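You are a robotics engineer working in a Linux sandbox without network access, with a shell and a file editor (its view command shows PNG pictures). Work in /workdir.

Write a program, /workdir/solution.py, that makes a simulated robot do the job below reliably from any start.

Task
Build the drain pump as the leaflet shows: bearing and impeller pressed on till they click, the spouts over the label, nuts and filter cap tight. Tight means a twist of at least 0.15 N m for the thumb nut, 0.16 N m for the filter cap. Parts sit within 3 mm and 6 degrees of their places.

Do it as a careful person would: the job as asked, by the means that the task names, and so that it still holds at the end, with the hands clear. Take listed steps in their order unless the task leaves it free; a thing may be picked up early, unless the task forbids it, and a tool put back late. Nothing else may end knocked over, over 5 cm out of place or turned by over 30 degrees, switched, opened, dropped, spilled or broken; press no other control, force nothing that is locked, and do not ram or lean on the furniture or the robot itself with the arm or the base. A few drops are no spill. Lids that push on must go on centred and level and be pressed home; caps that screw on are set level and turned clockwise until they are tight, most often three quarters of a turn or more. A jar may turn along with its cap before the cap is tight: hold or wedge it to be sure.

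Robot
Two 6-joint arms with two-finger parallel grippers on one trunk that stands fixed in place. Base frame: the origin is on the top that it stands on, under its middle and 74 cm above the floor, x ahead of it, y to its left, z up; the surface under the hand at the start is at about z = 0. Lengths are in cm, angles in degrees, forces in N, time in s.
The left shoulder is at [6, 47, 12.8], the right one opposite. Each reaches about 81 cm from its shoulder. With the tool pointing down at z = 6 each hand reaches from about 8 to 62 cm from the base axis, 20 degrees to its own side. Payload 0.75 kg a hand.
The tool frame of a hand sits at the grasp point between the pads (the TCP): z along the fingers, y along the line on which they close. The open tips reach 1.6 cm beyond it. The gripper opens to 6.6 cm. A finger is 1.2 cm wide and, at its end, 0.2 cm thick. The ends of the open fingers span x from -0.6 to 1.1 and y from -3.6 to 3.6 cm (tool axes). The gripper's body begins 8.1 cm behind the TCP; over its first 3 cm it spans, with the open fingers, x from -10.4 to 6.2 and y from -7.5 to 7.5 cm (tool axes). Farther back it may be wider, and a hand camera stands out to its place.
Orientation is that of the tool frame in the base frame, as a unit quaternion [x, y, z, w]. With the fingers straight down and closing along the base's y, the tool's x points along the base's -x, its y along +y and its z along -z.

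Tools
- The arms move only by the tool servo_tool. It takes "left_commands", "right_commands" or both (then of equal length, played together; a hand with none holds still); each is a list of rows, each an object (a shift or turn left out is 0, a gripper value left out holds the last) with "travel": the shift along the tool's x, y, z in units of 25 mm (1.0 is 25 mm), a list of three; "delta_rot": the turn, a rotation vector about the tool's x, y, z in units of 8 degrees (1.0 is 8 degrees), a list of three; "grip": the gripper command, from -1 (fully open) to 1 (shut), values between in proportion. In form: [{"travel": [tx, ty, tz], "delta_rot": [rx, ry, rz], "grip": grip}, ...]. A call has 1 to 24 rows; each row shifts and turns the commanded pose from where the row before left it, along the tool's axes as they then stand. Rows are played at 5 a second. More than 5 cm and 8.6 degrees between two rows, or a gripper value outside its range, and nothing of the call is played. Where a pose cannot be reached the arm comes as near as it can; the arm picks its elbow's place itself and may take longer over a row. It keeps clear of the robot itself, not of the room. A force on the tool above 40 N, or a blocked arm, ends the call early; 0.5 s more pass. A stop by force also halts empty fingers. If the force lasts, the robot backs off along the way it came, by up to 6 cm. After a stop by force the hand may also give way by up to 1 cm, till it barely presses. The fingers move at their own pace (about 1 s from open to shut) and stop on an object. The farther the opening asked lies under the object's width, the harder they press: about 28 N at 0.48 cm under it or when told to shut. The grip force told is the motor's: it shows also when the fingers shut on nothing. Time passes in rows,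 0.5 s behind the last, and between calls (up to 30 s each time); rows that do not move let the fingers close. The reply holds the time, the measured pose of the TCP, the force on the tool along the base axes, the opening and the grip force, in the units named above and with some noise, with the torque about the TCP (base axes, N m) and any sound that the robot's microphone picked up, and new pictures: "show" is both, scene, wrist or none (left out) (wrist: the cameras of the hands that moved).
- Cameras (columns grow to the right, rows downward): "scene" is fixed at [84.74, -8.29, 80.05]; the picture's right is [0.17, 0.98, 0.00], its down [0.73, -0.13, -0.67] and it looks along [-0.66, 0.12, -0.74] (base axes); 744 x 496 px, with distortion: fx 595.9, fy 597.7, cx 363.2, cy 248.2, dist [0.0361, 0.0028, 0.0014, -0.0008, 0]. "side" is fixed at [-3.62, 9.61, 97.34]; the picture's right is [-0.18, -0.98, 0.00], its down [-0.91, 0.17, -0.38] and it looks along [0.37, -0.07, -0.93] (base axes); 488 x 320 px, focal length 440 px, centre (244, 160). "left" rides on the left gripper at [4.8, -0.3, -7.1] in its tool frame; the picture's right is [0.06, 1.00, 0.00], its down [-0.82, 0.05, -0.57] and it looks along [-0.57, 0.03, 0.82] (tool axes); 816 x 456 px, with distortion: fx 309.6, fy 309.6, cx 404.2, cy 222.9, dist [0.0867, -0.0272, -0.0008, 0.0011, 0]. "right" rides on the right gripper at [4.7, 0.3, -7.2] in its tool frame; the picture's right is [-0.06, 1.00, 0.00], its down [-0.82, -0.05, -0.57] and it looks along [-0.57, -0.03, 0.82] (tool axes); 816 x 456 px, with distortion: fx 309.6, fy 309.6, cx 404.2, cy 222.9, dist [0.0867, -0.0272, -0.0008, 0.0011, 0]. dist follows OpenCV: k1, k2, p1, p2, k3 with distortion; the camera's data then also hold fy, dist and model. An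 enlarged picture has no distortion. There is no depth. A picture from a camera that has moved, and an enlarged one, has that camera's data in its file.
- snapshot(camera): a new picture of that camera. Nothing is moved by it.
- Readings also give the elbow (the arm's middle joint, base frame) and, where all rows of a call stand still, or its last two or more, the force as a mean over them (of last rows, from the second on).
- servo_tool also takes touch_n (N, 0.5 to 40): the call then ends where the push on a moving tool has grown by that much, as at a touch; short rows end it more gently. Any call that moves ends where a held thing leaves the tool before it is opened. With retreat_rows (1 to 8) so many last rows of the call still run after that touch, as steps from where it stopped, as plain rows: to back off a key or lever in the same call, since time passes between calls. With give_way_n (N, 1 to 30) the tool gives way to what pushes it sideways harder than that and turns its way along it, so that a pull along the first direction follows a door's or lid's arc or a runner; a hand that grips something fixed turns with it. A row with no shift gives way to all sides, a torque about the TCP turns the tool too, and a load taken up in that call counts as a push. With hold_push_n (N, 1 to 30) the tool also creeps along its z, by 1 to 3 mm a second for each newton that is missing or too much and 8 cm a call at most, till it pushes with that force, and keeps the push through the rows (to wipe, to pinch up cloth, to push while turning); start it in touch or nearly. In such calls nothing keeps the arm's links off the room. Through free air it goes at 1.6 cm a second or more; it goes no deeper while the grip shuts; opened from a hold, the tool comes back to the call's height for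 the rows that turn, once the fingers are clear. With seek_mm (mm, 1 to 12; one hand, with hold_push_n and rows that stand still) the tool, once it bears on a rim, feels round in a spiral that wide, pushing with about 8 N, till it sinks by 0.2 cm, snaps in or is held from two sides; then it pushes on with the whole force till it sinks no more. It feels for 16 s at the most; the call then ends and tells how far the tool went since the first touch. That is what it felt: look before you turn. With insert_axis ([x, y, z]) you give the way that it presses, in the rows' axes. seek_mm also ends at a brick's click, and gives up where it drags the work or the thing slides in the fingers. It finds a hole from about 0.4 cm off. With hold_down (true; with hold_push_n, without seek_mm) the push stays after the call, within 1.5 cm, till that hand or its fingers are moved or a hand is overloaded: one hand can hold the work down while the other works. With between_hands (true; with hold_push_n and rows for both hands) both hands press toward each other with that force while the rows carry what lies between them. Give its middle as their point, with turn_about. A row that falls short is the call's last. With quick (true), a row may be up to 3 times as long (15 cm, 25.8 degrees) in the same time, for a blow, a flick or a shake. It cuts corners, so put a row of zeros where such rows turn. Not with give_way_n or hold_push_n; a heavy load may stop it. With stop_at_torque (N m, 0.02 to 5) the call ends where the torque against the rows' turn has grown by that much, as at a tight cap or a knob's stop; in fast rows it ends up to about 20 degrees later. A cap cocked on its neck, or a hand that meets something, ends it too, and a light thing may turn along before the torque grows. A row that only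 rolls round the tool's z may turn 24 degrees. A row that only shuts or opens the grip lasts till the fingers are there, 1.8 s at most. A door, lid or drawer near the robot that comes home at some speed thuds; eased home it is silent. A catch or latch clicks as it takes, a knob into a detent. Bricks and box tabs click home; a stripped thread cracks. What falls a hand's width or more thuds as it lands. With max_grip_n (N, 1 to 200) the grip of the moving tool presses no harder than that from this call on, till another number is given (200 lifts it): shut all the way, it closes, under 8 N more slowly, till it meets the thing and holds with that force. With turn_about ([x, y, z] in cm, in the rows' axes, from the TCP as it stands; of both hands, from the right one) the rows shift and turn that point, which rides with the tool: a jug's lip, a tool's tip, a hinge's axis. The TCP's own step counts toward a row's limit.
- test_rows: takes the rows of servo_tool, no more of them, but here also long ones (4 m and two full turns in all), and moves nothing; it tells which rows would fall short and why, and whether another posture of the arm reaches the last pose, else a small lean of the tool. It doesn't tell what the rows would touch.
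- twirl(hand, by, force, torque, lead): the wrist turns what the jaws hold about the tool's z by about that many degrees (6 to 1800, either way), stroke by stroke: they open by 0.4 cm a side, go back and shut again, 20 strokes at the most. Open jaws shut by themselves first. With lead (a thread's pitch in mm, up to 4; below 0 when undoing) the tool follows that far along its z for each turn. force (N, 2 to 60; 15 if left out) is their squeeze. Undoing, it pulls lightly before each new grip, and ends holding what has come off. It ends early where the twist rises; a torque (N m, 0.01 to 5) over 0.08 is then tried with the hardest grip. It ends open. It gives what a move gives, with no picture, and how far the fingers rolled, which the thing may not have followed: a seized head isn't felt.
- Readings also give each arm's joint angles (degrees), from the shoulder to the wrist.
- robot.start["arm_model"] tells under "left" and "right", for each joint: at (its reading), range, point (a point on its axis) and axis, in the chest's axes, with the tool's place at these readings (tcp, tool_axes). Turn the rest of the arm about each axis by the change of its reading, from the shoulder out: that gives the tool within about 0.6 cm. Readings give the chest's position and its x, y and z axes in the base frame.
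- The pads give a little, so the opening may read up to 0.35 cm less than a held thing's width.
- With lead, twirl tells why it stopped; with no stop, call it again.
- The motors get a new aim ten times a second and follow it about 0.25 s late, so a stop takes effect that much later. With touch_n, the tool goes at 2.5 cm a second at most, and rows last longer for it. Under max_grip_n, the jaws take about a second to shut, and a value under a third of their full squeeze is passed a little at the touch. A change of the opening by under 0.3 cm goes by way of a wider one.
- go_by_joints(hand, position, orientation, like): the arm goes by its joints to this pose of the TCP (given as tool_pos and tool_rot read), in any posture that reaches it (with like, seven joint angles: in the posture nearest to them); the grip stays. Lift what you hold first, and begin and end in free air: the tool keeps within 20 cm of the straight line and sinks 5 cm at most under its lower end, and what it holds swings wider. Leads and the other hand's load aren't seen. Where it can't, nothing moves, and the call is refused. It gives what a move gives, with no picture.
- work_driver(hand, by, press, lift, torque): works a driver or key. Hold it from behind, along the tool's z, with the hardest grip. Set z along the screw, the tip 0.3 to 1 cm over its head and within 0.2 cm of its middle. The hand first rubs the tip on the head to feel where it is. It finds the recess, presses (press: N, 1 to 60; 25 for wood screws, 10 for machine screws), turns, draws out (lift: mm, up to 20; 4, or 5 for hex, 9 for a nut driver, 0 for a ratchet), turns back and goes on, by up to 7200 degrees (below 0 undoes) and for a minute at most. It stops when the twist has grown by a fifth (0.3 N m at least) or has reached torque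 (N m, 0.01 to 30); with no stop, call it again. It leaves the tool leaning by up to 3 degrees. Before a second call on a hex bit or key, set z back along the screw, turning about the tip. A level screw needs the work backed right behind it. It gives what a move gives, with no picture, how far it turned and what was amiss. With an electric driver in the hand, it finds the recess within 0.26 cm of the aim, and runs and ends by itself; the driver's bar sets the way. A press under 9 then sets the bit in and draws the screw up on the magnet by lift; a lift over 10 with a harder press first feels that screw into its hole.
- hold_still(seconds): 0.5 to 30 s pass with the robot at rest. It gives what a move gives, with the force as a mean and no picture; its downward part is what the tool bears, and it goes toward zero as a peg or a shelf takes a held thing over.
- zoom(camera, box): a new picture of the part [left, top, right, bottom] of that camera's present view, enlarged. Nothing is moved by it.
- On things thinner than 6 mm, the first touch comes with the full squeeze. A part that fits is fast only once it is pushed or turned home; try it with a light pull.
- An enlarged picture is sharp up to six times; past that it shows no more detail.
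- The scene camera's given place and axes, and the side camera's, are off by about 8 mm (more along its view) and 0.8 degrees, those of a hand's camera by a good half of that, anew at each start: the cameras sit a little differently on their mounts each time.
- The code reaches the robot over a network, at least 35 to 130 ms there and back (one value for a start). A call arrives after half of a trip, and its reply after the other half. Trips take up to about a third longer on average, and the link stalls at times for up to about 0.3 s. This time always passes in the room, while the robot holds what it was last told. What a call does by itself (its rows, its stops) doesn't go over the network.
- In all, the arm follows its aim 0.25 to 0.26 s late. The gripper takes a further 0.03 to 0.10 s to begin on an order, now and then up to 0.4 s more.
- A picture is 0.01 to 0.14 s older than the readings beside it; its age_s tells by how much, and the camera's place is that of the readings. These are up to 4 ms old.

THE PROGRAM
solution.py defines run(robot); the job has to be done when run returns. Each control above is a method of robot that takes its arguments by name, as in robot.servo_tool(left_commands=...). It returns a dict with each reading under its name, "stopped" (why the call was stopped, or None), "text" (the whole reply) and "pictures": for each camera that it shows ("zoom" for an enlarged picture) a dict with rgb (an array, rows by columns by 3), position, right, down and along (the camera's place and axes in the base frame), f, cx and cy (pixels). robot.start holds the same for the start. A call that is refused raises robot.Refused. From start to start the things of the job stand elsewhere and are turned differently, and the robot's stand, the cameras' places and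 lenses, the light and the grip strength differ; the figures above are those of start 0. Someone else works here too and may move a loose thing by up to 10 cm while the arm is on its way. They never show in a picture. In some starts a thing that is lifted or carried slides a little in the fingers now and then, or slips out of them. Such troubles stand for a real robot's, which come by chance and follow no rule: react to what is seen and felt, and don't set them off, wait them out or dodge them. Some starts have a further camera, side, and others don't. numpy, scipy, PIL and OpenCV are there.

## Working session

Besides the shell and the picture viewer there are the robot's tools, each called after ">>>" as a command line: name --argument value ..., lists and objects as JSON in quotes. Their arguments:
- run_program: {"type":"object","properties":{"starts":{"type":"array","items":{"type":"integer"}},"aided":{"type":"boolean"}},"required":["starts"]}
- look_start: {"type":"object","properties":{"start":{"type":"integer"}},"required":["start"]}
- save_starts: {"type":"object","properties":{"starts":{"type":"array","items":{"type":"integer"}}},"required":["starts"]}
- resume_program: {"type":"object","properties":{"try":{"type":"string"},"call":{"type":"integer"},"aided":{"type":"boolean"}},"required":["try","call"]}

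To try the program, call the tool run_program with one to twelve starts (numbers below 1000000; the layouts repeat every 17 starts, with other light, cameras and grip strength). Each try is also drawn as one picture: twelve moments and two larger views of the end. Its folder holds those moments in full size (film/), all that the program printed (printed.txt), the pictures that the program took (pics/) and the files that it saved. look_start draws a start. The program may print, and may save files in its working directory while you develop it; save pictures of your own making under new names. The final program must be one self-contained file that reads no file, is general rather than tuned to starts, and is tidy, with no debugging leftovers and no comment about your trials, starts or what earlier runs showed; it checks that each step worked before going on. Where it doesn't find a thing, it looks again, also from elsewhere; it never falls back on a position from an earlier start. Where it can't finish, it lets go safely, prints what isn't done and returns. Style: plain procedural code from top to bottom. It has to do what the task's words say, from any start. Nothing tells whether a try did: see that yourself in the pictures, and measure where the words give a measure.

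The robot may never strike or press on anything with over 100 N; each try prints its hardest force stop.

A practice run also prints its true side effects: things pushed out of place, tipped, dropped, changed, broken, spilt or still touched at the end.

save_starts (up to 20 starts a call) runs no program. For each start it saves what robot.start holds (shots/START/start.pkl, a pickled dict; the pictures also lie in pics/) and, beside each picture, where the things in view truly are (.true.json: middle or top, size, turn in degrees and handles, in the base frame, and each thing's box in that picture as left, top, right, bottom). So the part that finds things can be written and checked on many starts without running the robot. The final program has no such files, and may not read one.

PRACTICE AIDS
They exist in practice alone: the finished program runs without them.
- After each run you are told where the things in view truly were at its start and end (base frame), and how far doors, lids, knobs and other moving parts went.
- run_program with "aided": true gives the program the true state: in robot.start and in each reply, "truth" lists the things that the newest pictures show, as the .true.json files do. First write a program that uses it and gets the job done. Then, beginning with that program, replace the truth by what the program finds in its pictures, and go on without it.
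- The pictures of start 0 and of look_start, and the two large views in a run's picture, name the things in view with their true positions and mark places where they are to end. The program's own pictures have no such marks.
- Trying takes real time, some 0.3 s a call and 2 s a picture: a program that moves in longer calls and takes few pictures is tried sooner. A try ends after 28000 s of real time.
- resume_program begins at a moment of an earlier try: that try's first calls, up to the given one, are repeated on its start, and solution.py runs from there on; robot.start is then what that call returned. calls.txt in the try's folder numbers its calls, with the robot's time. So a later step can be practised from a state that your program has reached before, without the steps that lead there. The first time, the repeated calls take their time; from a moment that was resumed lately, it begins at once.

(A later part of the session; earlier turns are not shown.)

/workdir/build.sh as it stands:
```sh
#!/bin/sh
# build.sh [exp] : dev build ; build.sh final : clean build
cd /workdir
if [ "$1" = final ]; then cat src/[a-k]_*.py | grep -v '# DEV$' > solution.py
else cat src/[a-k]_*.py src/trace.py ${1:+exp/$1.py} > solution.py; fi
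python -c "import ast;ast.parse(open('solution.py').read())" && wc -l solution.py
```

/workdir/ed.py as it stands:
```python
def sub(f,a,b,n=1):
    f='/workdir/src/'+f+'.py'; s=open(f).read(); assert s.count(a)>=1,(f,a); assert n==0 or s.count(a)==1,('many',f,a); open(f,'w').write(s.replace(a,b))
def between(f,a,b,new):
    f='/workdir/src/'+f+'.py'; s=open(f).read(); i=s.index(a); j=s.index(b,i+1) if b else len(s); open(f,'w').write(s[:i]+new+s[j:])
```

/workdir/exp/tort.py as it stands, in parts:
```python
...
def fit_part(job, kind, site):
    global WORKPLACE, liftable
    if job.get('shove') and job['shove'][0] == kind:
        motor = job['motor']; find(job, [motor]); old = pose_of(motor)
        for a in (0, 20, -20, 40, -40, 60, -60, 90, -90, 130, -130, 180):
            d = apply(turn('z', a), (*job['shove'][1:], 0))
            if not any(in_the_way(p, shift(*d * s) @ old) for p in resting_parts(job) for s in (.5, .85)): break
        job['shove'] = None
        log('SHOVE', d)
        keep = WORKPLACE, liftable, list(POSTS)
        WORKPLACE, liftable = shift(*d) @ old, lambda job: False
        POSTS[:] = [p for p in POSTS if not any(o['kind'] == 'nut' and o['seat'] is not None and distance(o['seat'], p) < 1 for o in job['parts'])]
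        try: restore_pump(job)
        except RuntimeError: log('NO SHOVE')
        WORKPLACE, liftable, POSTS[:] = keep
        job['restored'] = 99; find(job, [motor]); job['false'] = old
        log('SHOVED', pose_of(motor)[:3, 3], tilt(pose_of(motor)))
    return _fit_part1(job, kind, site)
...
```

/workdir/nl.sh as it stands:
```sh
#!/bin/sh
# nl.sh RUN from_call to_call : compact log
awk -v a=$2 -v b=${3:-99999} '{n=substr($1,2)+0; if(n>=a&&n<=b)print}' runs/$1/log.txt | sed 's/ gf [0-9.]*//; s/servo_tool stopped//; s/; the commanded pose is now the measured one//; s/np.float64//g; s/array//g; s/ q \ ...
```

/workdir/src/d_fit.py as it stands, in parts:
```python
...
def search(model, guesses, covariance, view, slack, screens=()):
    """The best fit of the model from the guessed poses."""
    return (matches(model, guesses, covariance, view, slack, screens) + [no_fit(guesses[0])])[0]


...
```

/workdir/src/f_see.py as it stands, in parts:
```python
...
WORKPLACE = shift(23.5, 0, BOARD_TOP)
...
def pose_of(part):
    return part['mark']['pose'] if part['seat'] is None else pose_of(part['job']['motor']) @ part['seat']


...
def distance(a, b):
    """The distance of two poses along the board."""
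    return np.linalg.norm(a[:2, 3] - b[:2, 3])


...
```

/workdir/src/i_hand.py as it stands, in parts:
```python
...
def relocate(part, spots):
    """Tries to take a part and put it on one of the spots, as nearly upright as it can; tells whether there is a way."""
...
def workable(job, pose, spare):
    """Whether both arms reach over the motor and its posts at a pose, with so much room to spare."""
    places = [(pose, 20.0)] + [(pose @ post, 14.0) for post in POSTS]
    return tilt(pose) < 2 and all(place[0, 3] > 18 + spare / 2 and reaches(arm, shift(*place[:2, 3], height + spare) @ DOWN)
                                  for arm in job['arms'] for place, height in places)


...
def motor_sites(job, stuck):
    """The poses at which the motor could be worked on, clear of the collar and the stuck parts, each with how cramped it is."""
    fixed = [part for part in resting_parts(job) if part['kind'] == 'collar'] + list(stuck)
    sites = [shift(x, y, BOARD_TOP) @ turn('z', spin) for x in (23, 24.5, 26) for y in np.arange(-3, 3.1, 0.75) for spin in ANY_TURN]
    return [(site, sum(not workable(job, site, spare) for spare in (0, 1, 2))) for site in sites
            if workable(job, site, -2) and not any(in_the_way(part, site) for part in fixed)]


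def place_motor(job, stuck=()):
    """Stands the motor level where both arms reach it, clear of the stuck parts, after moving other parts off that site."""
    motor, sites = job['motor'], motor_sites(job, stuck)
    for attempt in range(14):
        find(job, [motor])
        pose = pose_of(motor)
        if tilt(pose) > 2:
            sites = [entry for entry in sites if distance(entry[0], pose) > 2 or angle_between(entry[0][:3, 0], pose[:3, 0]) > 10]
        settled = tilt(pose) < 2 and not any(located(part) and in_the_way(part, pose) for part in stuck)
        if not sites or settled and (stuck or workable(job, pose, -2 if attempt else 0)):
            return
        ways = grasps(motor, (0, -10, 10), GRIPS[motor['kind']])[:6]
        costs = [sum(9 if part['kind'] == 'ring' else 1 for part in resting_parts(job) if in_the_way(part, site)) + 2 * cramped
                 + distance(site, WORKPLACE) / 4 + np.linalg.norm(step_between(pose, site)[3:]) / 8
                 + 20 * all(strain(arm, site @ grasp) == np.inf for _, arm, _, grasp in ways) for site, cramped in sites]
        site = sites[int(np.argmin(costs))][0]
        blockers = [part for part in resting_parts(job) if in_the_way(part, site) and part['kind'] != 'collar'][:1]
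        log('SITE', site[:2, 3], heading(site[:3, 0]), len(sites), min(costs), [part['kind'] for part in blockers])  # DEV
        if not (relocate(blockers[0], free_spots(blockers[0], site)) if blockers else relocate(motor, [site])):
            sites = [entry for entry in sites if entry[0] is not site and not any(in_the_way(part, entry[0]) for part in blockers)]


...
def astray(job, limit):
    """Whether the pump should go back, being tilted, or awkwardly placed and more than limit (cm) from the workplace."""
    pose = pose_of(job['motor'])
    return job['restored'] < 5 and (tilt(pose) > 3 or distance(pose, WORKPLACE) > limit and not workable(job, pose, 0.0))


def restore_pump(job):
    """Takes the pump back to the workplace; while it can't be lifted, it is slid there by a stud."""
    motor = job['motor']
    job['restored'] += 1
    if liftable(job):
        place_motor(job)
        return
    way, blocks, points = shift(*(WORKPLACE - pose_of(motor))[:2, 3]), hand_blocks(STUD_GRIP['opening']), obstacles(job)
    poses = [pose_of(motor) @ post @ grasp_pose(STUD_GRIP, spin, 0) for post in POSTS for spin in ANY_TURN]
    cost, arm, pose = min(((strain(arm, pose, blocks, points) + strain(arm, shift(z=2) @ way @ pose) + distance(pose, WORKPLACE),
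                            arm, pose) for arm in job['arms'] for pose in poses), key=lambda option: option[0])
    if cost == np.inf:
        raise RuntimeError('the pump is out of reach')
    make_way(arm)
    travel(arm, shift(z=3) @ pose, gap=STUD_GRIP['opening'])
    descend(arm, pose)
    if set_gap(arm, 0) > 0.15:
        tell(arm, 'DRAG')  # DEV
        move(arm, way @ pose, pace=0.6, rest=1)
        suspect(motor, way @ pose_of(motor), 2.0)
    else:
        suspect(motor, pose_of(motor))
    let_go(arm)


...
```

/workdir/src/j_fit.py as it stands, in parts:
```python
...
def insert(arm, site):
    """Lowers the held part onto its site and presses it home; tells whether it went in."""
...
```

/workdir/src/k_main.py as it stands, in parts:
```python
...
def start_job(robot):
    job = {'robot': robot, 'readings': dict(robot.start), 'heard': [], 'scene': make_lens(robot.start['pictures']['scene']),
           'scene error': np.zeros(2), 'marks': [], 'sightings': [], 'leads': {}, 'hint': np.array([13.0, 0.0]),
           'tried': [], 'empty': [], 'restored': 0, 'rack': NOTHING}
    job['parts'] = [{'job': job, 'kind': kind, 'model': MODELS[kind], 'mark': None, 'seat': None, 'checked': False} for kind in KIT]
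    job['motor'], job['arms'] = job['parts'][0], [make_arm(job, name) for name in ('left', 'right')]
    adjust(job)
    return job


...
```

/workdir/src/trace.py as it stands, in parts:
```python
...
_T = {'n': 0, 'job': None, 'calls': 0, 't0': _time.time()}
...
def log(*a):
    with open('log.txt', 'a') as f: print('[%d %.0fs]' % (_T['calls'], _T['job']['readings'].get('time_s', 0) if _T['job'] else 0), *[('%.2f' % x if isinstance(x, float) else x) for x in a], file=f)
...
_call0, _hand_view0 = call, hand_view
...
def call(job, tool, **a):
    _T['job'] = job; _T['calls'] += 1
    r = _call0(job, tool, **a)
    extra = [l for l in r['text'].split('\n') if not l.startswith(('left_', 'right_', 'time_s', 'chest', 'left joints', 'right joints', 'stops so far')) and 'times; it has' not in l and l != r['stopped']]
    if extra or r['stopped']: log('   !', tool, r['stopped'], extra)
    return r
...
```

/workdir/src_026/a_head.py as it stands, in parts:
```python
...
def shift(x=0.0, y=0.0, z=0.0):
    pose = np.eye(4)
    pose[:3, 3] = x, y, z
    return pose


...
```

```bash
cd /workdir; cat > /tmp/e.py <<'E'
from ed import *
sub('i_hand', '''    motor, sites = job['motor'], motor_sites(job, stuck)
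    for attempt in range(14):''', '''    motor, sites, spare = job['motor'], motor_sites(job, stuck), 0
    for _ in range(14):''')
sub('i_hand', '''workable(job, pose, -2 if attempt else 0)):
            return
''', '''workable(job, pose, spare)):
            job['site'] = pose if workable(job, pose, spare) else job['site']
            return
''')
sub('i_hand', '''        if not (relocate(blockers[0], free''', '''        spare = spare if blockers else -2
        if not (relocate(blockers[0], free''')
sub('i_hand', "more than limit (cm) from the workplace.", "more than limit (cm) from its site.")
sub('i_hand', "distance(pose, WORKPLACE) > limit and not workable(job, pose, 0.0))", "distance(pose, job['site']) > limit and not workable(job, pose, 0))")
sub('i_hand', "Takes the pump back to the workplace;", "Takes the pump back to its site;")
sub('i_hand', "shift(*(WORKPLACE - pose_of(motor))[:2, 3])", "shift(*(job['site'] - pose_of(motor))[:2, 3])")
sub('i_hand', "@ way @ pose) + distance(pose, WORKPLACE),", "@ way @ pose) + distance(pose, job['site']),")
sub('k_main', "'restored': 0,", "'site': WORKPLACE, 'restored': 0,")
E
PYTHONPATH=. python /tmp/e.py; sed -i "s/global WORKPLACE, liftable/global liftable/; s/WORKPLACE/job['site']/g" exp/tort.py; ./build.sh; (python mock.py 8 9 10 4,pump,7,-5,20 > /tmp/m1.txt 2>&1 &  python mock.py 2 6 8,motor,-6,-3,15 14 > /tmp/m2.txt 2>&1; wait; cat /tmp/m1.txt /tmp/m2.txt); W=170 ./nl.sh 026_start174 556 640 | grep -v "cell\|rivals\|rough\|step\|TRUTH" | cut -c1-150 | tail -32; grep -n "LOSE\|lead" runs/026_start173/log.txt | sed 's/  */ /g' | cut -c1-100 | head -30
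```

```text
2142 solution.py
8  calls 503 t 691 cpu 17 visits 11 reloc ['motor', 'nut'] drags 0 hits {('motor', None): (6, 140, -0.1), ('housing', 'nut'): (4, 385, -0.2)}
9  calls 491 t 692 cpu 19 visits 10 reloc ['nut', 'motor'] drags 0 hits {('motor', None): (6, 143, -0.1), ('housing', 'nut'): (19, 372, -0.2)}
10  calls 495 t 697 cpu 18 visits 8 reloc ['nut', 'motor'] drags 0 hits {('housing', 'nut'): (4, 376, -0.2)}
4 pump 7 -5 20 calls 490 t 714 cpu 16 visits 11 reloc ['nut', 'motor'] drags 0 hits {('motor', None): (6, 137, -0.1), ('housing', 'nut'): (51, 221, -0.3)}
2  calls 469 t 655 cpu 19 visits 9 reloc ['motor'] drags 0 hits {('motor', None): (6, 121, -0.1), ('housing', 'nut'): (51, 204, -0.3)}
6  calls 552 t 780 cpu 23 visits 14 reloc ['housing', 'motor', 'impeller', 'filter'] drags 0 hits {('housing', 'nut'): (8, 414, -0.3)}
8 motor -6 -3 15 calls 503 t 691 cpu 16 visits 11 reloc ['motor', 'nut'] drags 0 hits {('motor', None): (6, 140, -0.1), ('housing', 'nut'): (4, 385, -0.2)}
14  calls 538 t 737 cpu 21 visits 14 reloc ['cap', 'motor', 'housing', 'filter'] drags 0 hits {('motor', None): (6, 159, -0.1), ('housing', 'nut'): (4, 403, -0.2)}
[587 914s] trimmed [26.9 0.81 13.04] left [26.93 0.9 13.13] axis [ 0.36 -0.28] gap 0.38 F [5.4, -11.0, 1.9] T [0.0, -0.11, 0.09] q6 -20.5
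[588 914s] neared 0.10 left [26.93 0.91 13.15] axis [ 0.36 -0.28] gap 0.38 F [4.7, -10.4, 2.0] T [-0.02, -0.09, 0.08] q6 -20.5
[589 916s] entered -0.55 left [26.9 1.05 12.5 ] axis [ 0.72 -1.24] gap 0.38 F [-2.9, 4.5, 0.0] T [0.05, 0.0, 0.05] q6 -20.6
[591 920s] pressed 0.36 left [26.9 0.94 9.31] axis [ 0.93 -1.17] gap 0.38 F [-1.6, 4.4, 11.4] T [0.08, -0.11, 0.06] q6 -20.8
[595 923s] #284 pump s=0.75 p=0.76 n=505 [26.89 0.82 0.84] tilt 0.2 d [ 0. -0. -0.05 0.1 0.1 0.01]
[596 923s] #285 fitted filter s=0.67 p=0.57 n=185 [26.92 0.86 9.02] tilt 0.3 d [ 0.03 0.04 0.08 0.21 -0.1 -0.09]
[596 923s] MISFIT filter felt False seen (([-0.04, 0.03, 0.08]), (0.2))
[596 923s] CHECKPOINT cap real 2050 cpu 321
[596 923s] FIT cap right lean 0.00
[599 930s] #286 cap s=0.67 p=0.68 n=430 [ 34.93 -29.21 0.88] tilt 0.6 d [ 0.03 0.04 -0. -0.49 0.25 -0.03]
[600 932s] trimmed [ 34.9 -29.22 3.68] right [ 34.93 -29.23 4.25] axis [ 0.37 -0.27] gap 6.59 F [0.5, 1.5, 2.8] T [-0.12, 0.02, -0.07] q6 3.6
[601 934s] down [ 34.9 -29.22 2.18] right [ 34.86 -29.22 2.11] axis [-0.04 0.51] gap 6.59 F [2.0, 0.3, 2.6] T [-0.03, 0.07, 0.04] q6 5.1
[602 936s] shut right [ 34.83 -29.17 2.09] axis [-0.02 0.4 ] gap 5.67 F [1.5, 0.9, 7.5] T [0.01, 0.21, -0.05] q6 
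[605 941s] #287 held cap s=0.56 p=0.55 n=409 [27.04 0.64 15.13] tilt 1.5 d [ 0.02 0.04 -0.04 -0.47 -0.19 -0.28]
[607 941s] #289 pump s=0.63 p=0.62 n=327 [23.34 1.51 0.86] tilt 0.3 d [-3.55 0.68 -0.04 -0.04 0.23 1.26]
[609 945s] #290 held cap s=0.57 p=0.56 n=407 [23.49 1.58 14.42] tilt 0.2 d [-0. -0. 0. -0.05 -0.01 -0.03]
[611 945s] #292 pump s=0.74 p=0.76 n=274 [23.31 1.51 0.93] tilt 0.6 d [-0.05 0.01 0.03 0.06 0.47 0.08]
[613 948s] trimmed [23.36 1.52 13.05] right [23.28 1.47 13.51] axis [0.3 0.1] gap 5.67 F [5.3, 15.8, 3.8] T [0.03, 0.0, -0.02] q6 4.7
[614 949s] neared 0.20 right [23.23 1.39 13.25] axis [0.33 0.68] gap 5.67 F [-1.3, -4.2, -0.6] T [0.09, -0.02, -0.04] q6 4.7
[615 950s] entered -0.17 right [23.26 1.4 12.89] axis [0.37 0.84] gap 5.67 F [-0.9, -3.5, 2.0] T [0.02, 0.01, -0.05] q6 4.7
[616 951s] pressed -0.02 right [23.33 1.45 12.69] axis [0.4 0.99] gap 5.67 F [-3.0, -9.2, 3.0] T [0.11, -0.08, -0.06] q6 4.7
[620 954s] #294 pump s=0.69 p=0.72 n=328 [23.29 1.51 0.96] tilt 0.5 d [-0.03 -0.02 0.05 0.06 0.32 -0.06]
[621 954s] #295 fitted cap s=0.68 p=0.70 n=423 [23.38 1.49 12.69] tilt 0.3 d [ 0.03 -0.02 -0.01 -0.34 -0.15 15.44]
[621 954s] MISFIT cap felt True seen (([ 0.02, 0.03, -0.01]), (0.4))
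[629 970s] trimmed [23.29 1.65 15.61] left [22.55 1.54 16.72] axis [0.22 0.31] gap 6.53 F [-0.9, 2.5, -2.5] T [0.04, -0.06, 0.0] q6 -0.4
[630 972s] straddle [23.29 1.65 13.51] left [22.57 1.4 16.57] axis [-0.69 2.86] gap 6.47 F [-4.5, 1.2, 25.4] T [0.62, -0.49, 0.46] q6 -0.4
[635 976s] #297 pump s=0.50 p=0.47 n=457 [26.85 0.77 0.99] tilt 0.3 d [ 3.54 -0.75 0.09 0.08 -0.42 -1.29]
[636 976s] #298 fitted cap s=0.66 p=0.65 n=397 [26.87 0.74 12.62] tilt 0.1 d [ 0.03 -0.01 0.82 0. -0.03 16.07]
[636 976s] FASTENED cap False (([0.01, 0.03, 0.82]), (0.0))
[637 976s] ! snapshot None ['taken']
[639 982s] trimmed [26.8 0.89 15.61] left [26.73 0.93 15.94] axis [-0. -0.16] gap 6.53 F [-0.5, 4.3, -2.7] T [0.06, 0.06, -0.1] q6 -5.4
[640 984s] straddle [26.8 0.89 13.51] left [26.82 0.78 13.75] axis [-0.17 0.21] gap 6.53 F [5.3, -14.0, 2.1] T [0.02, 0.13, -0.06] q6 -5.4
5:[20 10s] #005 lead motor s=0.53 p=0.48 n=951 [36.41 -5.03 0.62] tilt 0.4
6:[20 10s] #006 lead housing s=0.58 p=0.58 n=635 [ 34.76 -25.06 0.48] tilt 0.1
7:[20 10s] #007 lead ring s=0.46 p=0.42 n=276 [32.24 14.16 1.19] tilt 0.3
8:[20 10s] #008 lead filter s=0.73 p=0.75 n=586 [21.93 0.73 0.61] tilt 0.6
9:[20 10s] #009 lead cap s=0.73 p=0.67 n=451 [ 37.78 -36.53 0.74] tilt 0.8
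10:[20 10s] #010 lead collar s=0.84 p=0.83 n=228 [22.62 10.69 0.63] tilt 0.3
11:[20 10s] #011 lead rotor s=0.89 p=0.87 n=226 [22.37 -9.46 0.35] tilt 0.4
12:[20 10s] #012 lead nut s=0.79 p=0.77 n=302 [ 31.1 -36.98 0.88] tilt 1.0
13:[20 10s] #013 lead nut s=0.79 p=0.77 n=302 [ 14.09 -32.75 0.61] tilt 1.8
59:[66 95s] #041 lead impeller s=0.66 p=0.69 n=378 [40.24 25.78 0.86] tilt 0.3
60:[66 95s] #042 lead bearing s=0.78 p=0.79 n=307 [43.3 14.38 0.59] tilt 1.4
61:[66 95s] #043 lead nut s=0.58 p=0.60 n=296 [ 32.22 -39.19 0.64] tilt 17.6
62:[66 95s] #044 lead nut s=0.59 p=0.54 n=302 [ 32.09 -36.06 1.9 ] tilt 75.7
63:[66 95s] #045 lead nut s=0.43 p=0.47 n=215 [46.85 25.11 1.88] tilt 80.1
77:[79 146s] LOSE nut [ 31.03 -37.46 0.9 ]
85:[86 154s] LOSE nut [46.85 25.11 1.88]
100:[103 213s] #069 lead nut s=0.68 p=0.69 n=292 [33.6 6.22 1.03] tilt 0.4
168:[179 312s] LOSE bearing [32.33 6.23 15.49]
174:[185 315s] #101 lead bearing s=0.77 p=0.80 n=293 [25.97 4.84 2.31] tilt 89.8
233:[253 404s] LOSE impeller [29.62 9.73 12.21]
241:[261 408s] #131 lead impeller s=0.66 p=0.68 n=401 [29.77 10.09 1.51] tilt 15.9
360:[390 620s] LOSE pump [23.36 -0.05 0.9 ]
372:[412 658s] #182 lead pump s=0.64 p=0.67 n=1024 [17.23 2.84 0.5 ] tilt 0.6
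```

```bash
cd /workdir; python - <<'E'
import sys; sys.path.insert(0,'.')
from ed import *
sub('trace', "    r = _call0(job, tool, **a)\n", "    if _time.process_time() > 900 and not _T.get('capped'): _T['capped'] = 1; raise RuntimeError('DEV cpu cap')\n    r = _call0(job, tool, **a)\n")
E
./build.sh; (python mock.py 4,housing,7,-5,20 8,bearing,-6,-3,15 > /tmp/m1.txt 2>&1 &  python mock.py 8,nut,-6,-3,15 2,cap,6,6,10 > /tmp/m2.txt 2>&1; wait; cat /tmp/m1.txt /tmp/m2.txt); rm -rf runs/01*/pics runs/02[0-4]*/pics; du -sh runs
```

```text
2143 solution.py
4 housing 7 -5 20 calls 526 t 746 cpu 18 visits 15 reloc ['nut', 'motor'] drags 1 hits {('motor', None): (6, 137, -0.1), ('housing', 'nut'): (5, 335, -0.2)}
8 bearing -6 -3 15 calls 547 t 753 cpu 21 visits 13 reloc ['motor', 'motor', 'nut'] drags 0 hits {('housing', 'nut'): (19, 340, -0.3)}
8 nut -6 -3 15 calls 534 t 729 cpu 17 visits 13 reloc ['motor', 'nut'] drags 1 hits {('motor', None): (6, 140, -0.1), ('housing', 'nut'): (4, 416, -0.2)}
2 cap 6 6 10 calls 518 t 719 cpu 21 visits 13 reloc ['motor', 'pump'] drags 0 hits {('motor', None): (6, 121, -0.1), ('housing', 'nut'): (51, 204, -0.3), ('housing', 'motor'): (36, 456, -0.3), ('filter', 'motor'): (1, 459, -0.2)}
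6.8G	runs
```

>>> run_program --starts '[63,64,65,66,67,68,70,72,76,77,78,73]'

```text
start 63: the program ran to its end; ended at 1105 s after 632 calls; force stops 0; side effects: none; picture: runs/027_start63/film.png
truly, at the start (base frame, cm): pump motor middle [36.3, -6.4, 5.6], turned -92.0 degrees; magnet rotor middle [44.5, 12.7, 4.0], turned -66.0 degrees; seal ring middle [34.4, 12.2, 2.0], turned -92.0 degrees; pump housing middle [17.7, -11.6, 4.7], turned -87.0 degrees; fluff filter middle [19.5, 14.3, 3.5], turned 38.0 degrees; brass bearing middle [46.2, 1.9, 1.5], turned 142.0 degrees; impeller middle [24.4, 26.1, 1.7], turned 163.0 degrees; thumb nut middle [18.4, -31.4, 1.7], turned -95.0 degrees; thumb nut middle [40.6, -17.0, 1.7], turned -14.0 degrees; thumb nut middle [25.8, -1.5, 1.7], turned -70.0 degrees; filter cap middle [31.1, -20.4, 2.9], turned -167.0 degrees; drain pump kit board middle [42.2, -6.6, 0.9], turned -92.0 degrees; leaflet middle [59.3, -7.2, 14.2], turned -92.0 degrees
truly, at the end (base frame, cm): pump motor middle [25.3, -2.1, 5.6], turned -151.0 degrees; magnet rotor middle [24.8, -1.1, 4.6], turned -128.0 degrees; seal ring middle [24.8, -1.1, 5.8], turned -166.0 degrees; pump housing middle [24.7, -1.0, 9.3], turned -151.0 degrees; fluff filter middle [24.8, -1.2, 11.5], turned 0.0 degrees; brass bearing middle [24.7, -1.1, 5.8], turned 31.0 degrees; impeller middle [24.8, -1.1, 7.2], turned 104.0 degrees; thumb nut middle [19.1, -1.0, 9.7], turned -137.0 degrees; thumb nut middle [27.4, -6.0, 9.7], turned -100.0 degrees; thumb nut middle [27.6, 3.7, 9.7], turned -164.0 degrees; filter cap middle [24.8, -1.1, 13.8], turned -157.0 degrees; drain pump kit board middle [42.2, -6.6, 0.9], turned -92.0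 degrees

start 64: the program ran to its end; ended at 1023 s after 606 calls; force stops 0; side effects: none; picture: runs/027_start64/film.png
truly, at the start (base frame, cm): pump motor middle [36.8, 1.4, 5.6], turned 150.0 degrees; magnet rotor middle [31.9, -10.1, 4.0], turned 60.0 degrees; seal ring middle [34.1, 15.0, 2.0], turned -92.0 degrees; pump housing middle [41.0, -25.2, 4.7], turned 1.0 degrees; fluff filter middle [11.6, 4.6, 1.9], turned -96.0 degrees; brass bearing middle [17.2, 22.7, 1.5], turned 26.0 degrees; impeller middle [15.8, 10.9, 1.7], turned 75.0 degrees; thumb nut middle [25.0, -1.2, 1.7], turned 147.0 degrees; thumb nut middle [22.6, -9.4, 1.7], turned -170.0 degrees; thumb nut middle [16.4, -18.8, 1.7], turned 8.0 degrees; filter cap middle [25.4, -35.7, 2.9], turned -28.0 degrees; drain pump kit board middle [42.0, -3.7, 0.9], turned -92.0 degrees; leaflet middle [59.1, -4.3, 14.2], turned -92.0 degrees
truly, at the end (base frame, cm): pump motor middle [25.0, 0.3, 5.6], turned 143.0 degrees; magnet rotor middle [25.7, 1.3, 4.6], turned 56.0 degrees; seal ring middle [25.7, 1.2, 5.8], turned -175.0 degrees; pump housing middle [25.7, 1.2, 9.3], turned 143.0 degrees; fluff filter middle [25.7, 1.2, 11.5], turned -82.0 degrees; brass bearing middle [25.7, 1.2, 5.8], turned 68.0 degrees; impeller middle [25.7, 1.3, 7.2], turned 53.0 degrees; thumb nut middle [23.5, 6.4, 9.7], turned 165.0 degrees; thumb nut middle [22.3, -3.2, 9.7], turned 145.0 degrees; thumb nut middle [31.2, 0.5, 9.7], turned -57.0 degrees; filter cap middle [25.7, 1.2, 13.8], turned 8.0 degrees

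start 65: the program ran to its end; ended at 1099 s after 644 calls; force stops 0; side effects: none; picture: runs/027_start65/film.png
truly, at the start (base frame, cm): pump motor middle [16.1, 1.0, 5.6], turned 78.0 degrees; magnet rotor middle [24.5, 24.2, 4.0], turned 96.0 degrees; seal ring middle [34.9, 17.3, 2.0], turned -90.0 degrees; pump housing middle [14.8, -21.6, 4.5], turned 168.0 degrees; fluff filter middle [14.7, 15.7, 3.0], turned -121.0 degrees; brass bearing middle [44.3, 6.2, 1.5], turned 35.0 degrees; impeller middle [45.3, 30.0, 1.7], turned -99.0 degrees; thumb nut middle [45.7, 11.3, 1.7], turned 27.0 degrees; thumb nut middle [38.1, -12.2, 1.7], turned -68.0 degrees; thumb nut middle [36.8, -33.9, 1.7], turned 6.0 degrees; filter cap middle [30.6, 0.9, 2.9], turned 136.0 degrees; drain pump kit board middle [43.4, -1.2, 0.9], turned -90.0 degrees; leaflet middle [60.5, -1.3, 14.2], turned -90.0 degrees
truly, at the end (base frame, cm): pump motor middle [23.5, 1.4, 5.6], turned 31.0 degrees; magnet rotor middle [24.1, 0.5, 4.6], turned 40.0 degrees; seal ring middle [24.1, 0.5, 5.8], turned -161.0 degrees; pump housing middle [24.1, 0.4, 9.3], turned 31.0 degrees; fluff filter middle [24.1, 0.5, 11.5], turned -74.0 degrees; brass bearing middle [24.1, 0.5, 5.8], turned 42.0 degrees; impeller middle [24.1, 0.5, 7.2], turned -136.0 degrees; thumb nut middle [21.3, 5.3, 9.7], turned 4.0 degrees; thumb nut middle [21.4, -4.4, 9.7], turned -83.0 degrees; thumb nut middle [29.7, 0.6, 9.7], turned -46.0 degrees; filter cap middle [24.1, 0.5, 13.8], turned 171.0 degrees

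start 66: the program ran to its end; ended at 1004 s after 600 calls; force stops 0; side effects: none; picture: runs/027_start66/film.png
truly, at the start (base frame, cm): pump motor middle [32.0, -4.0, 5.6], turned -121.0 degrees; magnet rotor middle [29.8, 11.0, 4.0], turned 16.0 degrees; seal ring middle [34.3, 16.9, 2.0], turned -90.0 degrees; pump housing middle [38.5, -22.1, 4.7], turned -90.0 degrees; fluff filter middle [23.5, 23.0, 3.5], turned 163.0 degrees; brass bearing middle [17.1, 4.7, 1.5], turned -63.0 degrees; impeller middle [20.4, -6.2, 1.7], turned -97.0 degrees; thumb nut middle [18.6, 12.4, 1.7], turned 46.0 degrees; thumb nut middle [17.8, -13.9, 1.7], turned 8.0 degrees; thumb nut middle [17.0, -27.6, 1.7], turned 117.0 degrees; filter cap middle [36.4, -36.5, 2.9], turned 51.0 degrees; drain pump kit board middle [42.9, -1.6, 0.9], turned -90.0 degrees; leaflet middle [60.0, -1.5, 14.2], turned -90.0 degrees
truly, at the end (base frame, cm): pump motor middle [27.8, -0.4, 5.6], turned -110.0 degrees; magnet rotor middle [26.8, 0.0, 4.6], turned 8.0 degrees; seal ring middle [26.8, 0.0, 5.8], turned -117.0 degrees; pump housing middle [26.7, 0.0, 9.3], turned -111.0 degrees; fluff filter middle [26.7, 0.0, 11.5], turned 114.0 degrees; brass bearing middle [26.8, 0.0, 5.8], turned -140.0 degrees; impeller middle [26.8, 0.0, 7.2], turned -65.0 degrees; thumb nut middle [25.8, 5.5, 9.7], turned -21.0 degrees; thumb nut middle [32.0, -1.9, 9.7], turned -93.0 degrees; thumb nut middle [22.5, -3.6, 9.7], turned 131.0 degrees; filter cap middle [26.8, 0.0, 13.8], turned 108.0 degrees

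start 67: the program ran to its end; ended at 985 s after 569 calls; force stops 0; side effects: none; picture: runs/027_start67/film.png
truly, at the start (base frame, cm): pump motor middle [17.2, 2.1, 5.7], turned -90.0 degrees; magnet rotor middle [42.7, 1.3, 4.0], turned -82.0 degrees; seal ring middle [35.3, 17.6, 2.0], turned -90.0 degrees; pump housing middle [43.2, -28.9, 4.7], turned 174.0 degrees; fluff filter middle [35.8, 2.4, 3.5], turned 152.0 degrees; brass bearing middle [28.8, -6.7, 1.5], turned 37.0 degrees; impeller middle [43.6, 13.1, 1.7], turned -175.0 degrees; thumb nut middle [29.8, -35.6, 1.7], turned -153.0 degrees; thumb nut middle [37.8, -9.7, 1.7], turned -35.0 degrees; thumb nut middle [26.7, -11.7, 1.7], turned -46.0 degrees; filter cap middle [18.5, -29.7, 2.9], turned 133.0 degrees; drain pump kit board middle [43.8, -0.9, 0.9], turned -90.0 degrees; leaflet middle [60.9, -0.9, 14.2], turned -90.0 degrees
truly, at the end (base frame, cm): pump motor middle [22.9, 2.0, 5.6], turned 21.0 degrees; magnet rotor middle [23.3, 1.0, 4.6], turned -112.0 degrees; seal ring middle [23.2, 1.0, 5.8], turned -108.0 degrees; pump housing middle [23.3, 1.0, 9.3], turned 21.0 degrees; fluff filter middle [23.3, 1.0, 11.5], turned 97.0 degrees; brass bearing middle [23.3, 1.0, 5.8], turned -57.0 degrees; impeller middle [23.3, 1.0, 7.2], turned 141.0 degrees; thumb nut middle [19.8, -3.3, 9.7], turned -139.0 degrees; thumb nut middle [21.3, 6.2, 9.7], turned -15.0 degrees; thumb nut middle [28.8, 0.2, 9.7], turned -20.0 degrees; filter cap middle [23.3, 1.0, 13.8], turned 147.0 degrees

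start 68: the program ran to its end; ended at 990 s after 586 calls; force stops 0; side effects: none; picture: runs/027_start68/film.png
truly, at the start (base frame, cm): pump motor middle [27.2, 5.6, 5.6], turned 97.0 degrees; magnet rotor middle [27.6, 18.1, 4.0], turned -60.0 degrees; seal ring middle [34.3, 19.2, 2.0], turned -89.0 degrees; pump housing middle [40.6, -14.3, 4.7], turned -84.0 degrees; fluff filter middle [16.7, 34.2, 3.5], turned 163.0 degrees; brass bearing middle [34.7, 26.0, 1.5], turned 25.0 degrees; impeller middle [41.0, 19.5, 1.7], turned 29.0 degrees; thumb nut middle [22.3, -32.2, 1.7], turned 97.0 degrees; thumb nut middle [37.9, -3.2, 1.7], turned 132.0 degrees; thumb nut middle [16.9, -24.1, 1.7], turned 46.0 degrees; filter cap middle [24.1, -7.9, 2.9], turned -147.0 degrees; drain pump kit board middle [43.1, 0.8, 0.9], turned -89.0 degrees; leaflet middle [60.2, 1.1, 14.2], turned -89.0 degrees
truly, at the end (base frame, cm): pump motor middle [23.5, -0.2, 5.6], turned 131.0 degrees; magnet rotor middle [24.3, 0.6, 4.6], turned -94.0 degrees; seal ring middle [24.3, 0.5, 5.8], turned -126.0 degrees; pump housing middle [24.3, 0.6, 9.3], turned 131.0 degrees; fluff filter middle [24.3, 0.5, 11.5], turned 130.0 degrees; brass bearing middle [24.4, 0.5, 5.8], turned 37.0 degrees; impeller middle [24.3, 0.6, 7.2], turned -35.0 degrees; thumb nut middle [23.4, 6.0, 9.7], turned 117.0 degrees; thumb nut middle [29.7, -1.3, 9.7], turned 60.0 degrees; thumb nut middle [20.1, -3.1, 9.7], turned -1.0 degrees; filter cap middle [24.3, 0.5, 13.8], turned -148.0 degrees

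start 70: the program ran to its end; ended at 902 s after 543 calls; force stops 0; side effects: none; picture: runs/027_start70/film.png
truly, at the start (base frame, cm): pump motor middle [18.3, -0.6, 5.6], turned -109.0 degrees; magnet rotor middle [40.4, 17.0, 4.0], turned 112.0 degrees; seal ring middle [33.2, 16.1, 2.0], turned -90.0 degrees; pump housing middle [36.8, -22.9, 4.7], turned -90.0 degrees; fluff filter middle [43.6, 25.3, 3.5], turned 160.0 degrees; brass bearing middle [15.6, 18.5, 1.5], turned 149.0 degrees; impeller middle [35.6, 8.9, 1.7], turned 113.0 degrees; thumb nut middle [18.9, 13.8, 1.7], turned -91.0 degrees; thumb nut middle [41.0, -3.4, 1.7], turned -147.0 degrees; thumb nut middle [35.1, -35.3, 1.7], turned -126.0 degrees; filter cap middle [16.6, -26.4, 2.9], turned -179.0 degrees; drain pump kit board middle [41.5, -2.5, 0.9], turned -90.0 degrees; leaflet middle [58.6, -2.6, 14.2], turned -90.0 degrees
truly, at the end (base frame, cm): pump motor middle [25.4, -1.2, 5.6], turned -112.0 degrees; magnet rotor middle [24.4, -0.8, 4.6], turned 89.0 degrees; seal ring middle [24.4, -0.9, 5.8], turned -129.0 degrees; pump housing middle [24.4, -0.8, 9.3], turned -112.0 degrees; fluff filter middle [24.5, -0.7, 11.5], turned 113.0 degrees; brass bearing middle [24.4, -0.8, 5.8], turned 106.0 degrees; impeller middle [24.4, -0.8, 7.2], turned 51.0 degrees; thumb nut middle [23.6, 4.7, 9.7], turned -152.0 degrees; thumb nut middle [29.6, -2.9, 9.7], turned 144.0 degrees; thumb nut middle [20.0, -4.3, 9.7], turned -114.0 degrees; filter cap middle [24.5, -0.8, 13.8], turned -166.0 degrees

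start 72: the program ran to its end; ended at 996 s after 592 calls; force stops 0; side effects: none; picture: runs/027_start72/film.png
truly, at the start (base frame, cm): pump motor middle [40.1, 14.1, 5.6], turned -101.0 degrees; magnet rotor middle [30.2, 45.9, 4.0], turned 87.0 degrees; seal ring middle [32.7, 26.6, 2.0], turned -88.0 degrees; pump housing middle [38.5, -7.9, 4.7], turned -19.0 degrees; fluff filter middle [21.2, 44.8, 3.5], turned -138.0 degrees; brass bearing middle [36.8, 33.4, 1.5], turned 2.0 degrees; impeller middle [17.1, 19.5, 1.7], turned -68.0 degrees; thumb nut middle [21.0, 12.6, 1.7], turned 5.0 degrees; thumb nut middle [27.4, -24.6, 1.7], turned -151.0 degrees; thumb nut middle [20.0, 1.0, 1.7], turned 73.0 degrees; filter cap middle [35.5, -30.9, 2.9], turned -110.0 degrees; drain pump kit board middle [41.9, 8.4, 0.9], turned -88.0 degrees; leaflet middle [59.0, 9.1, 14.2], turned -88.0 degrees
truly, at the end (base frame, cm): pump motor middle [27.5, 1.0, 5.6], turned -108.0 degrees; magnet rotor middle [26.4, 1.4, 4.6], turned 26.0 degrees; seal ring middle [26.5, 1.3, 5.8], turned -119.0 degrees; pump housing middle [26.4, 1.3, 9.3], turned -108.0 degrees; fluff filter middle [26.5, 1.3, 11.5], turned 116.0 degrees; brass bearing middle [26.4, 1.3, 5.8], turned -82.0 degrees; impeller middle [26.4, 1.4, 7.2], turned -124.0 degrees; thumb nut middle [25.2, 6.8, 9.7], turned -37.0 degrees; thumb nut middle [31.8, -0.4, 9.7], turned 138.0 degrees; thumb nut middle [22.3, -2.4, 9.7], turned 50.0 degrees; filter cap middle [26.5, 1.3, 13.8], turned -42.0 degrees; drain pump kit board middle [42.0, 8.4, 0.9], turned -88.0 degrees

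start 76: the program ran to its end; ended at 1037 s after 580 calls; force stops 0; side effects: none; picture: runs/027_start76/film.png
truly, at the start (base frame, cm): pump motor middle [21.8, -10.8, 5.6], turned 180.0 degrees; magnet rotor middle [30.4, 3.3, 4.0], turned -1.0 degrees; seal ring middle [32.1, 11.1, 2.0], turned -87.0 degrees; pump housing middle [31.6, -37.2, 4.7], turned 18.0 degrees; fluff filter middle [34.6, 26.9, 3.5], turned -150.0 degrees; brass bearing middle [26.2, 24.3, 1.5], turned -114.0 degrees; impeller middle [43.7, 1.6, 1.7], turned -86.0 degrees; thumb nut middle [43.6, -34.3, 1.7], turned 56.0 degrees; thumb nut middle [19.7, -23.1, 1.7], turned -69.0 degrees; thumb nut middle [14.8, -32.6, 1.0], turned 137.0 degrees; filter cap middle [40.3, -13.8, 2.9], turned -110.0 degrees; drain pump kit board middle [41.5, -7.0, 0.9], turned -87.0 degrees; leaflet middle [58.6, -6.1, 14.2], turned -87.0 degrees
truly, at the end (base frame, cm): pump motor middle [24.0, -3.3, 5.6], turned 150.0 degrees; magnet rotor middle [24.5, -2.3, 4.6], turned -11.0 degrees; seal ring middle [24.5, -2.3, 5.8], turned -85.0 degrees; pump housing middle [24.5, -2.2, 9.3], turned 150.0 degrees; fluff filter middle [24.4, -2.2, 11.5], turned 105.0 degrees; brass bearing middle [24.5, -2.3, 5.8], turned -93.0 degrees; impeller middle [24.5, -2.3, 7.2], turned -118.0 degrees; thumb nut middle [21.7, -7.2, 9.7], turned 78.0 degrees; thumb nut middle [21.7, 2.5, 9.7], turned -64.0 degrees; thumb nut middle [30.1, -2.3, 9.7], turned 145.0 degrees; filter cap middle [24.5, -2.2, 13.8], turned -68.0 degrees; drain pump kit board middle [41.6, -6.9, 0.9], turned -87.0 degrees

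start 77: the program ran to its end; ended at 992 s after 585 calls; force stops 0; side effects: none; picture: runs/027_start77/film.png
truly, at the start (base frame, cm): pump motor middle [13.0, -22.9, 5.3], turned 53.0 degrees; magnet rotor middle [34.6, -14.3, 4.0], turned -58.0 degrees; seal ring middle [34.4, 15.8, 2.0], turned -90.0 degrees; pump housing middle [38.3, -23.2, 4.7], turned -90.0 degrees; fluff filter middle [39.4, 6.1, 3.5], turned -81.0 degrees; brass bearing middle [34.5, 36.0, 1.5], turned 119.0 degrees; impeller middle [46.7, 0.1, 1.7], turned -13.0 degrees; thumb nut middle [28.4, 10.2, 1.7], turned 5.0 degrees; thumb nut middle [19.1, 2.4, 1.7], turned -112.0 degrees; thumb nut middle [25.8, -14.5, 1.7], turned -164.0 degrees; filter cap middle [37.0, -33.6, 2.9], turned -175.0 degrees; drain pump kit board middle [42.9, -2.7, 0.9], turned -90.0 degrees; leaflet middle [60.0, -2.7, 14.2], turned -90.0 degrees
truly, at the end (base frame, cm): pump motor middle [21.1, 3.5, 5.6], turned 45.0 degrees; magnet rotor middle [21.9, 2.7, 4.6], turned -18.0 degrees; seal ring middle [21.9, 2.7, 5.8], turned -150.0 degrees; pump housing middle [22.0, 2.7, 9.3], turned 45.0 degrees; fluff filter middle [21.9, 2.9, 11.5], turned -90.0 degrees; brass bearing middle [21.9, 2.7, 5.8], turned 93.0 degrees; impeller middle [21.9, 2.7, 7.2], turned 30.0 degrees; thumb nut middle [18.0, 6.7, 9.7], turned -8.0 degrees; thumb nut middle [20.5, -2.7, 9.7], turned -124.0 degrees; thumb nut middle [27.3, 4.2, 9.7], turned 170.0 degrees; filter cap middle [21.9, 2.8, 13.8], turned -129.0 degrees

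start 78: the program ran to its end; ended at 1234 s after 685 calls; force stops 0; side effects: none; picture: runs/027_start78/film.png
truly, at the start (base frame, cm): pump motor middle [18.9, -22.5, 5.6], turned -43.0 degrees; magnet rotor middle [43.7, -4.1, 4.0], turned 3.0 degrees; seal ring middle [32.2, 14.1, 2.0], turned -90.0 degrees; pump housing middle [38.6, -18.8, 4.7], turned 90.0 degrees; fluff filter middle [37.9, 33.6, 3.5], turned -115.0 degrees; brass bearing middle [34.3, 25.0, 1.5], turned -30.0 degrees; impeller middle [24.1, 13.3, 1.7], turned -48.0 degrees; thumb nut middle [16.3, -2.5, 1.7], turned 94.0 degrees; thumb nut middle [23.6, -10.9, 1.7], turned 109.0 degrees; thumb nut middle [36.6, -30.3, 1.7], turned 130.0 degrees; filter cap middle [26.9, -39.8, 2.9], turned -125.0 degrees; drain pump kit board middle [40.6, -4.5, 0.9], turned -90.0 degrees; leaflet middle [57.6, -4.6, 14.2], turned -90.0 degrees
truly, at the end (base frame, cm): pump motor middle [26.7, 1.2, 5.6], turned -100.0 degrees; magnet rotor middle [25.6, 1.4, 4.6], turned 70.0 degrees; seal ring middle [25.6, 1.4, 5.8], turned -116.0 degrees; pump housing middle [25.6, 1.4, 9.3], turned -100.0 degrees; fluff filter middle [25.6, 1.3, 11.5], turned 80.0 degrees; brass bearing middle [25.6, 1.4, 5.8], turned -97.0 degrees; impeller middle [25.6, 1.4, 7.2], turned -55.0 degrees; thumb nut middle [31.1, 0.4, 9.7], turned 113.0 degrees; thumb nut middle [23.7, 6.7, 9.7], turned -159.0 degrees; thumb nut middle [22.0, -2.9, 9.7], turned 109.0 degrees; filter cap middle [25.7, 1.4, 13.8], turned -97.0 degrees

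start 73: the program ran to its end; ended at 1012 s after 597 calls; force stops 0; side effects: none; picture: runs/027_start73/film.png
truly, at the start (base frame, cm): pump motor middle [38.8, 1.5, 5.6], turned -176.0 degrees; magnet rotor middle [27.4, 6.0, 4.0], turned -38.0 degrees; seal ring middle [34.2, 20.3, 2.0], turned -92.0 degrees; pump housing middle [17.9, -10.2, 4.7], turned -101.0 degrees; fluff filter middle [28.5, 12.6, 3.5], turned 121.0 degrees; brass bearing middle [14.6, 4.5, 1.2], turned -94.0 degrees; impeller middle [25.8, 27.7, 1.7], turned -107.0 degrees; thumb nut middle [17.1, 9.8, 1.7], turned -151.0 degrees; thumb nut middle [15.4, -25.1, 1.7], turned -130.0 degrees; thumb nut middle [31.1, -18.2, 1.7], turned -150.0 degrees; filter cap middle [42.6, -14.3, 2.9], turned -60.0 degrees; drain pump kit board middle [42.1, 1.6, 0.9], turned -92.0 degrees; leaflet middle [59.2, 1.0, 14.2], turned -92.0 degrees
truly, at the end (base frame, cm): pump motor middle [24.1, -1.2, 5.6], turned 150.0 degrees; magnet rotor middle [24.7, -0.2, 4.6], turned -53.0 degrees; seal ring middle [24.7, -0.3, 5.8], turned -112.0 degrees; pump housing middle [24.7, -0.2, 9.3], turned 150.0 degrees; fluff filter middle [24.8, -0.2, 11.5], turned 105.0 degrees; brass bearing middle [24.7, -0.2, 5.8], turned -64.0 degrees; impeller middle [24.7, -0.2, 7.2], turned -120.0 degrees; thumb nut middle [30.3, -0.2, 9.7], turned -12.0 degrees; thumb nut middle [21.9, 4.7, 9.7], turned -131.0 degrees; thumb nut middle [21.9, -5.0, 9.7], turned -164.0 degrees; filter cap middle [24.7, -0.2, 13.8], turned -22.0 degrees
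```

```bash
cd /workdir; cp -r src src_027; cat > ov.py <<'E'
import sys,glob,re
for run in sorted(glob.glob('runs/%s_start*'%sys.argv[1])):
    L=open(run+'/log.txt').read()
    parts=re.split(r'CHECKPOINT ',L)
    print('==',run[5:],re.findall(r'FINISH.*',L))
    for p in parts:
        k=p.split()[0]; ev=[]
        st=[]
        for l in p.splitlines():
            m=re.search(r'heard: ([^\']*)',l)
            if m: ev.append(m[1])
            if 'left the tool' in l: ev.append('SLIP')
            m=re.search(r'(LOSE \w+|MISSED|RELOCATE \w+|DRAG|anew \w+)',l)
            if m: ev.append(m[1])
            m=re.search(r' step (\S+)',l)
            if m: st.append(m[1])
            m=re.search(r'FASTENED \w+ (\w+) (.*)',l)
            if m: ev.append(m[1]+' '+','.join(st[-4:])+' z'+(re.findall(r'-?\d\.\d*',m[2]) or [0,0,'?'])[2])
        if ev and ev!=['snap'] or k in('bearing','impeller') and not ev: print('   ',k,'; '.join(ev))
E
python ov.py 027
```

```text
== 027_start63 ['FINISH [] MB 346 real 2195 cpu 184']
    [3 LOSE nut; LOSE nut; LOSE nut
    motor RELOCATE nut; RELOCATE motor
    housing SLIP; LOSE housing
    nut True 0.10,0.02,0.20,0.27 z0.05
    nut True 0.17,0.11,0.21,0.26 z0.04
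    nut True 0.07,0.18,0.21,0.29 z0.03
    filter LOSE filter
    cap True 0.07,0.07,0.25,0.30 z-0.03
== 027_start64 ['FINISH [] MB 318 real 1953 cpu 76']
    motor RELOCATE nut; RELOCATE nut; RELOCATE motor
    nut True 0.10,0.16,0.27,0.31 z0.04
    nut True 0.12,0.13,0.05,0.33 z-0.02
    nut True 0.08,0.11,0.20,0.26 z0.06
    filter RELOCATE filter
    cap True 0.07,0.08,0.26,0.27 z-0.07
== 027_start65 ['FINISH [] MB 353 real 2157 cpu 101']
    [3 anew motor
    motor RELOCATE cap; RELOCATE motor
    housing RELOCATE housing
    nut True 0.13,0.16,0.25,0.26 z0.02
    nut True 0.10,0.17,0.22,0.25 z0.
    nut True 0.12,0.10,0.27,0.29 z0.
    filter LOSE filter; RELOCATE filter
    cap False  z0.81; True 0.17,0.21,0.27,0.29 z-0.07
== 027_start66 ['FINISH [] MB 286 real 1990 cpu 70']
    motor RELOCATE impeller; RELOCATE motor
    nut True 0.03,0.08,0.25,0.38 z0.05
    nut MISSED; LOSE nut; True 0.18,0.20,0.08,0.30 z-0.03
    nut True 0.14,0.17,0.22,0.28 z0.06
    cap True 0.03,0.03,0.19,0.32 z-0.11
== 027_start67 ['FINISH [] MB 289 real 1966 cpu 78']
    motor RELOCATE motor
    nut True 0.15,0.21,0.07,0.22 z-0.
    nut True 0.02,0.18,0.23,0.28 z0.05
    nut True 0.05,0.20,0.26,0.32 z0.03
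    cap True 0.05,0.09,0.27,0.31 z-0.07
== 027_start68 ['FINISH [] MB 303 real 1928 cpu 69']
    motor RELOCATE cap; RELOCATE motor
    housing SLIP; LOSE housing
    nut True 0.05,0.10,0.28,0.32 z0.04
    nut True 0.04,0.15,0.19,0.27 z0.04
    nut True 0.09,0.19,0.22,0.26 z0.08
    cap True 0.06,0.07,0.25,0.30 z-0.07
== 027_start70 ['FINISH [] MB 324 real 1861 cpu 61']
    motor RELOCATE motor
    nut True 0.02,0.07,0.22,0.28 z0.03
    nut True 0.08,0.02,0.24,0.28 z-0.01
    nut True 0.05,0.15,0.25,0.27 z0.04
    cap True 0.08,0.10,0.24,0.34 z-0.04
== 027_start72 ['FINISH [] MB 352 real 1966 cpu 111']
    [3 anew rotor; anew rotor; LOSE rotor; LOSE rotor; LOSE rotor
    motor RELOCATE nut; SLIP; LOSE nut; RELOCATE motor
    nut True 0.11,0.15,0.19,0.31 z-0.01
    nut True 0.06,0.11,0.03,0.30 z0.
    nut True 0.16,0.14,0.25,0.31 z0.06
    cap True 0.11,0.21,0.26,0.36 z-0.09
== 027_start73 ['FINISH [] MB 279 real 1977 cpu 73']
    motor RELOCATE housing; RELOCATE motor
    bearing RELOCATE bearing; snap
    nut True 0.01,0.08,0.20,0.27 z0.01
    nut True 0.14,0.16,0.25,0.37 z-0.02
    nut True 0.12,0.20,0.24,0.26 z0.09
    cap True 0.13,0.15,0.24,0.28 z-0.05
== 027_start76 ['FINISH [] MB 353 real 2132 cpu 142']
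    motor RELOCATE motor
    impeller MISSED; snap
    nut True 0.01,0.14,0.20,0.27 z0.08
    nut True 0.06,0.11,0.21,0.34 z0.04
    nut RELOCATE nut; True 0.05,0.07,0.11,0.29 z0.04
    cap True 0.07,0.21,0.27,0.37 z-0.02
== 027_start77 ['FINISH [] MB 315 real 1946 cpu 71']
    motor RELOCATE nut; RELOCATE motor
    ring RELOCATE ring
    nut True 0.09,0.13,0.10,0.30 z0.05
    nut True 0.12,0.18,0.25,0.30 z0.08
    nut True 0.13,0.17,0.23,0.28 z0.08
    cap True 0.02,0.08,0.25,0.33 z-0.03
== 027_start78 ['FINISH [] MB 362 real 2699 cpu 510']
    [3 LOSE impeller; LOSE nut; LOSE nut; anew impeller
    motor RELOCATE nut; RELOCATE motor
    nut True 0.15,0.05,0.09,0.34 z0.01
    nut True 0.21,0.09,0.09,0.34 z0.02
    nut True 0.03,0.07,0.19,0.28 z0.02
    cap False 0.07,0.04,0.02,0.05 z0.26; True 0.07,0.10,0.27,0.34 z-0.06
```

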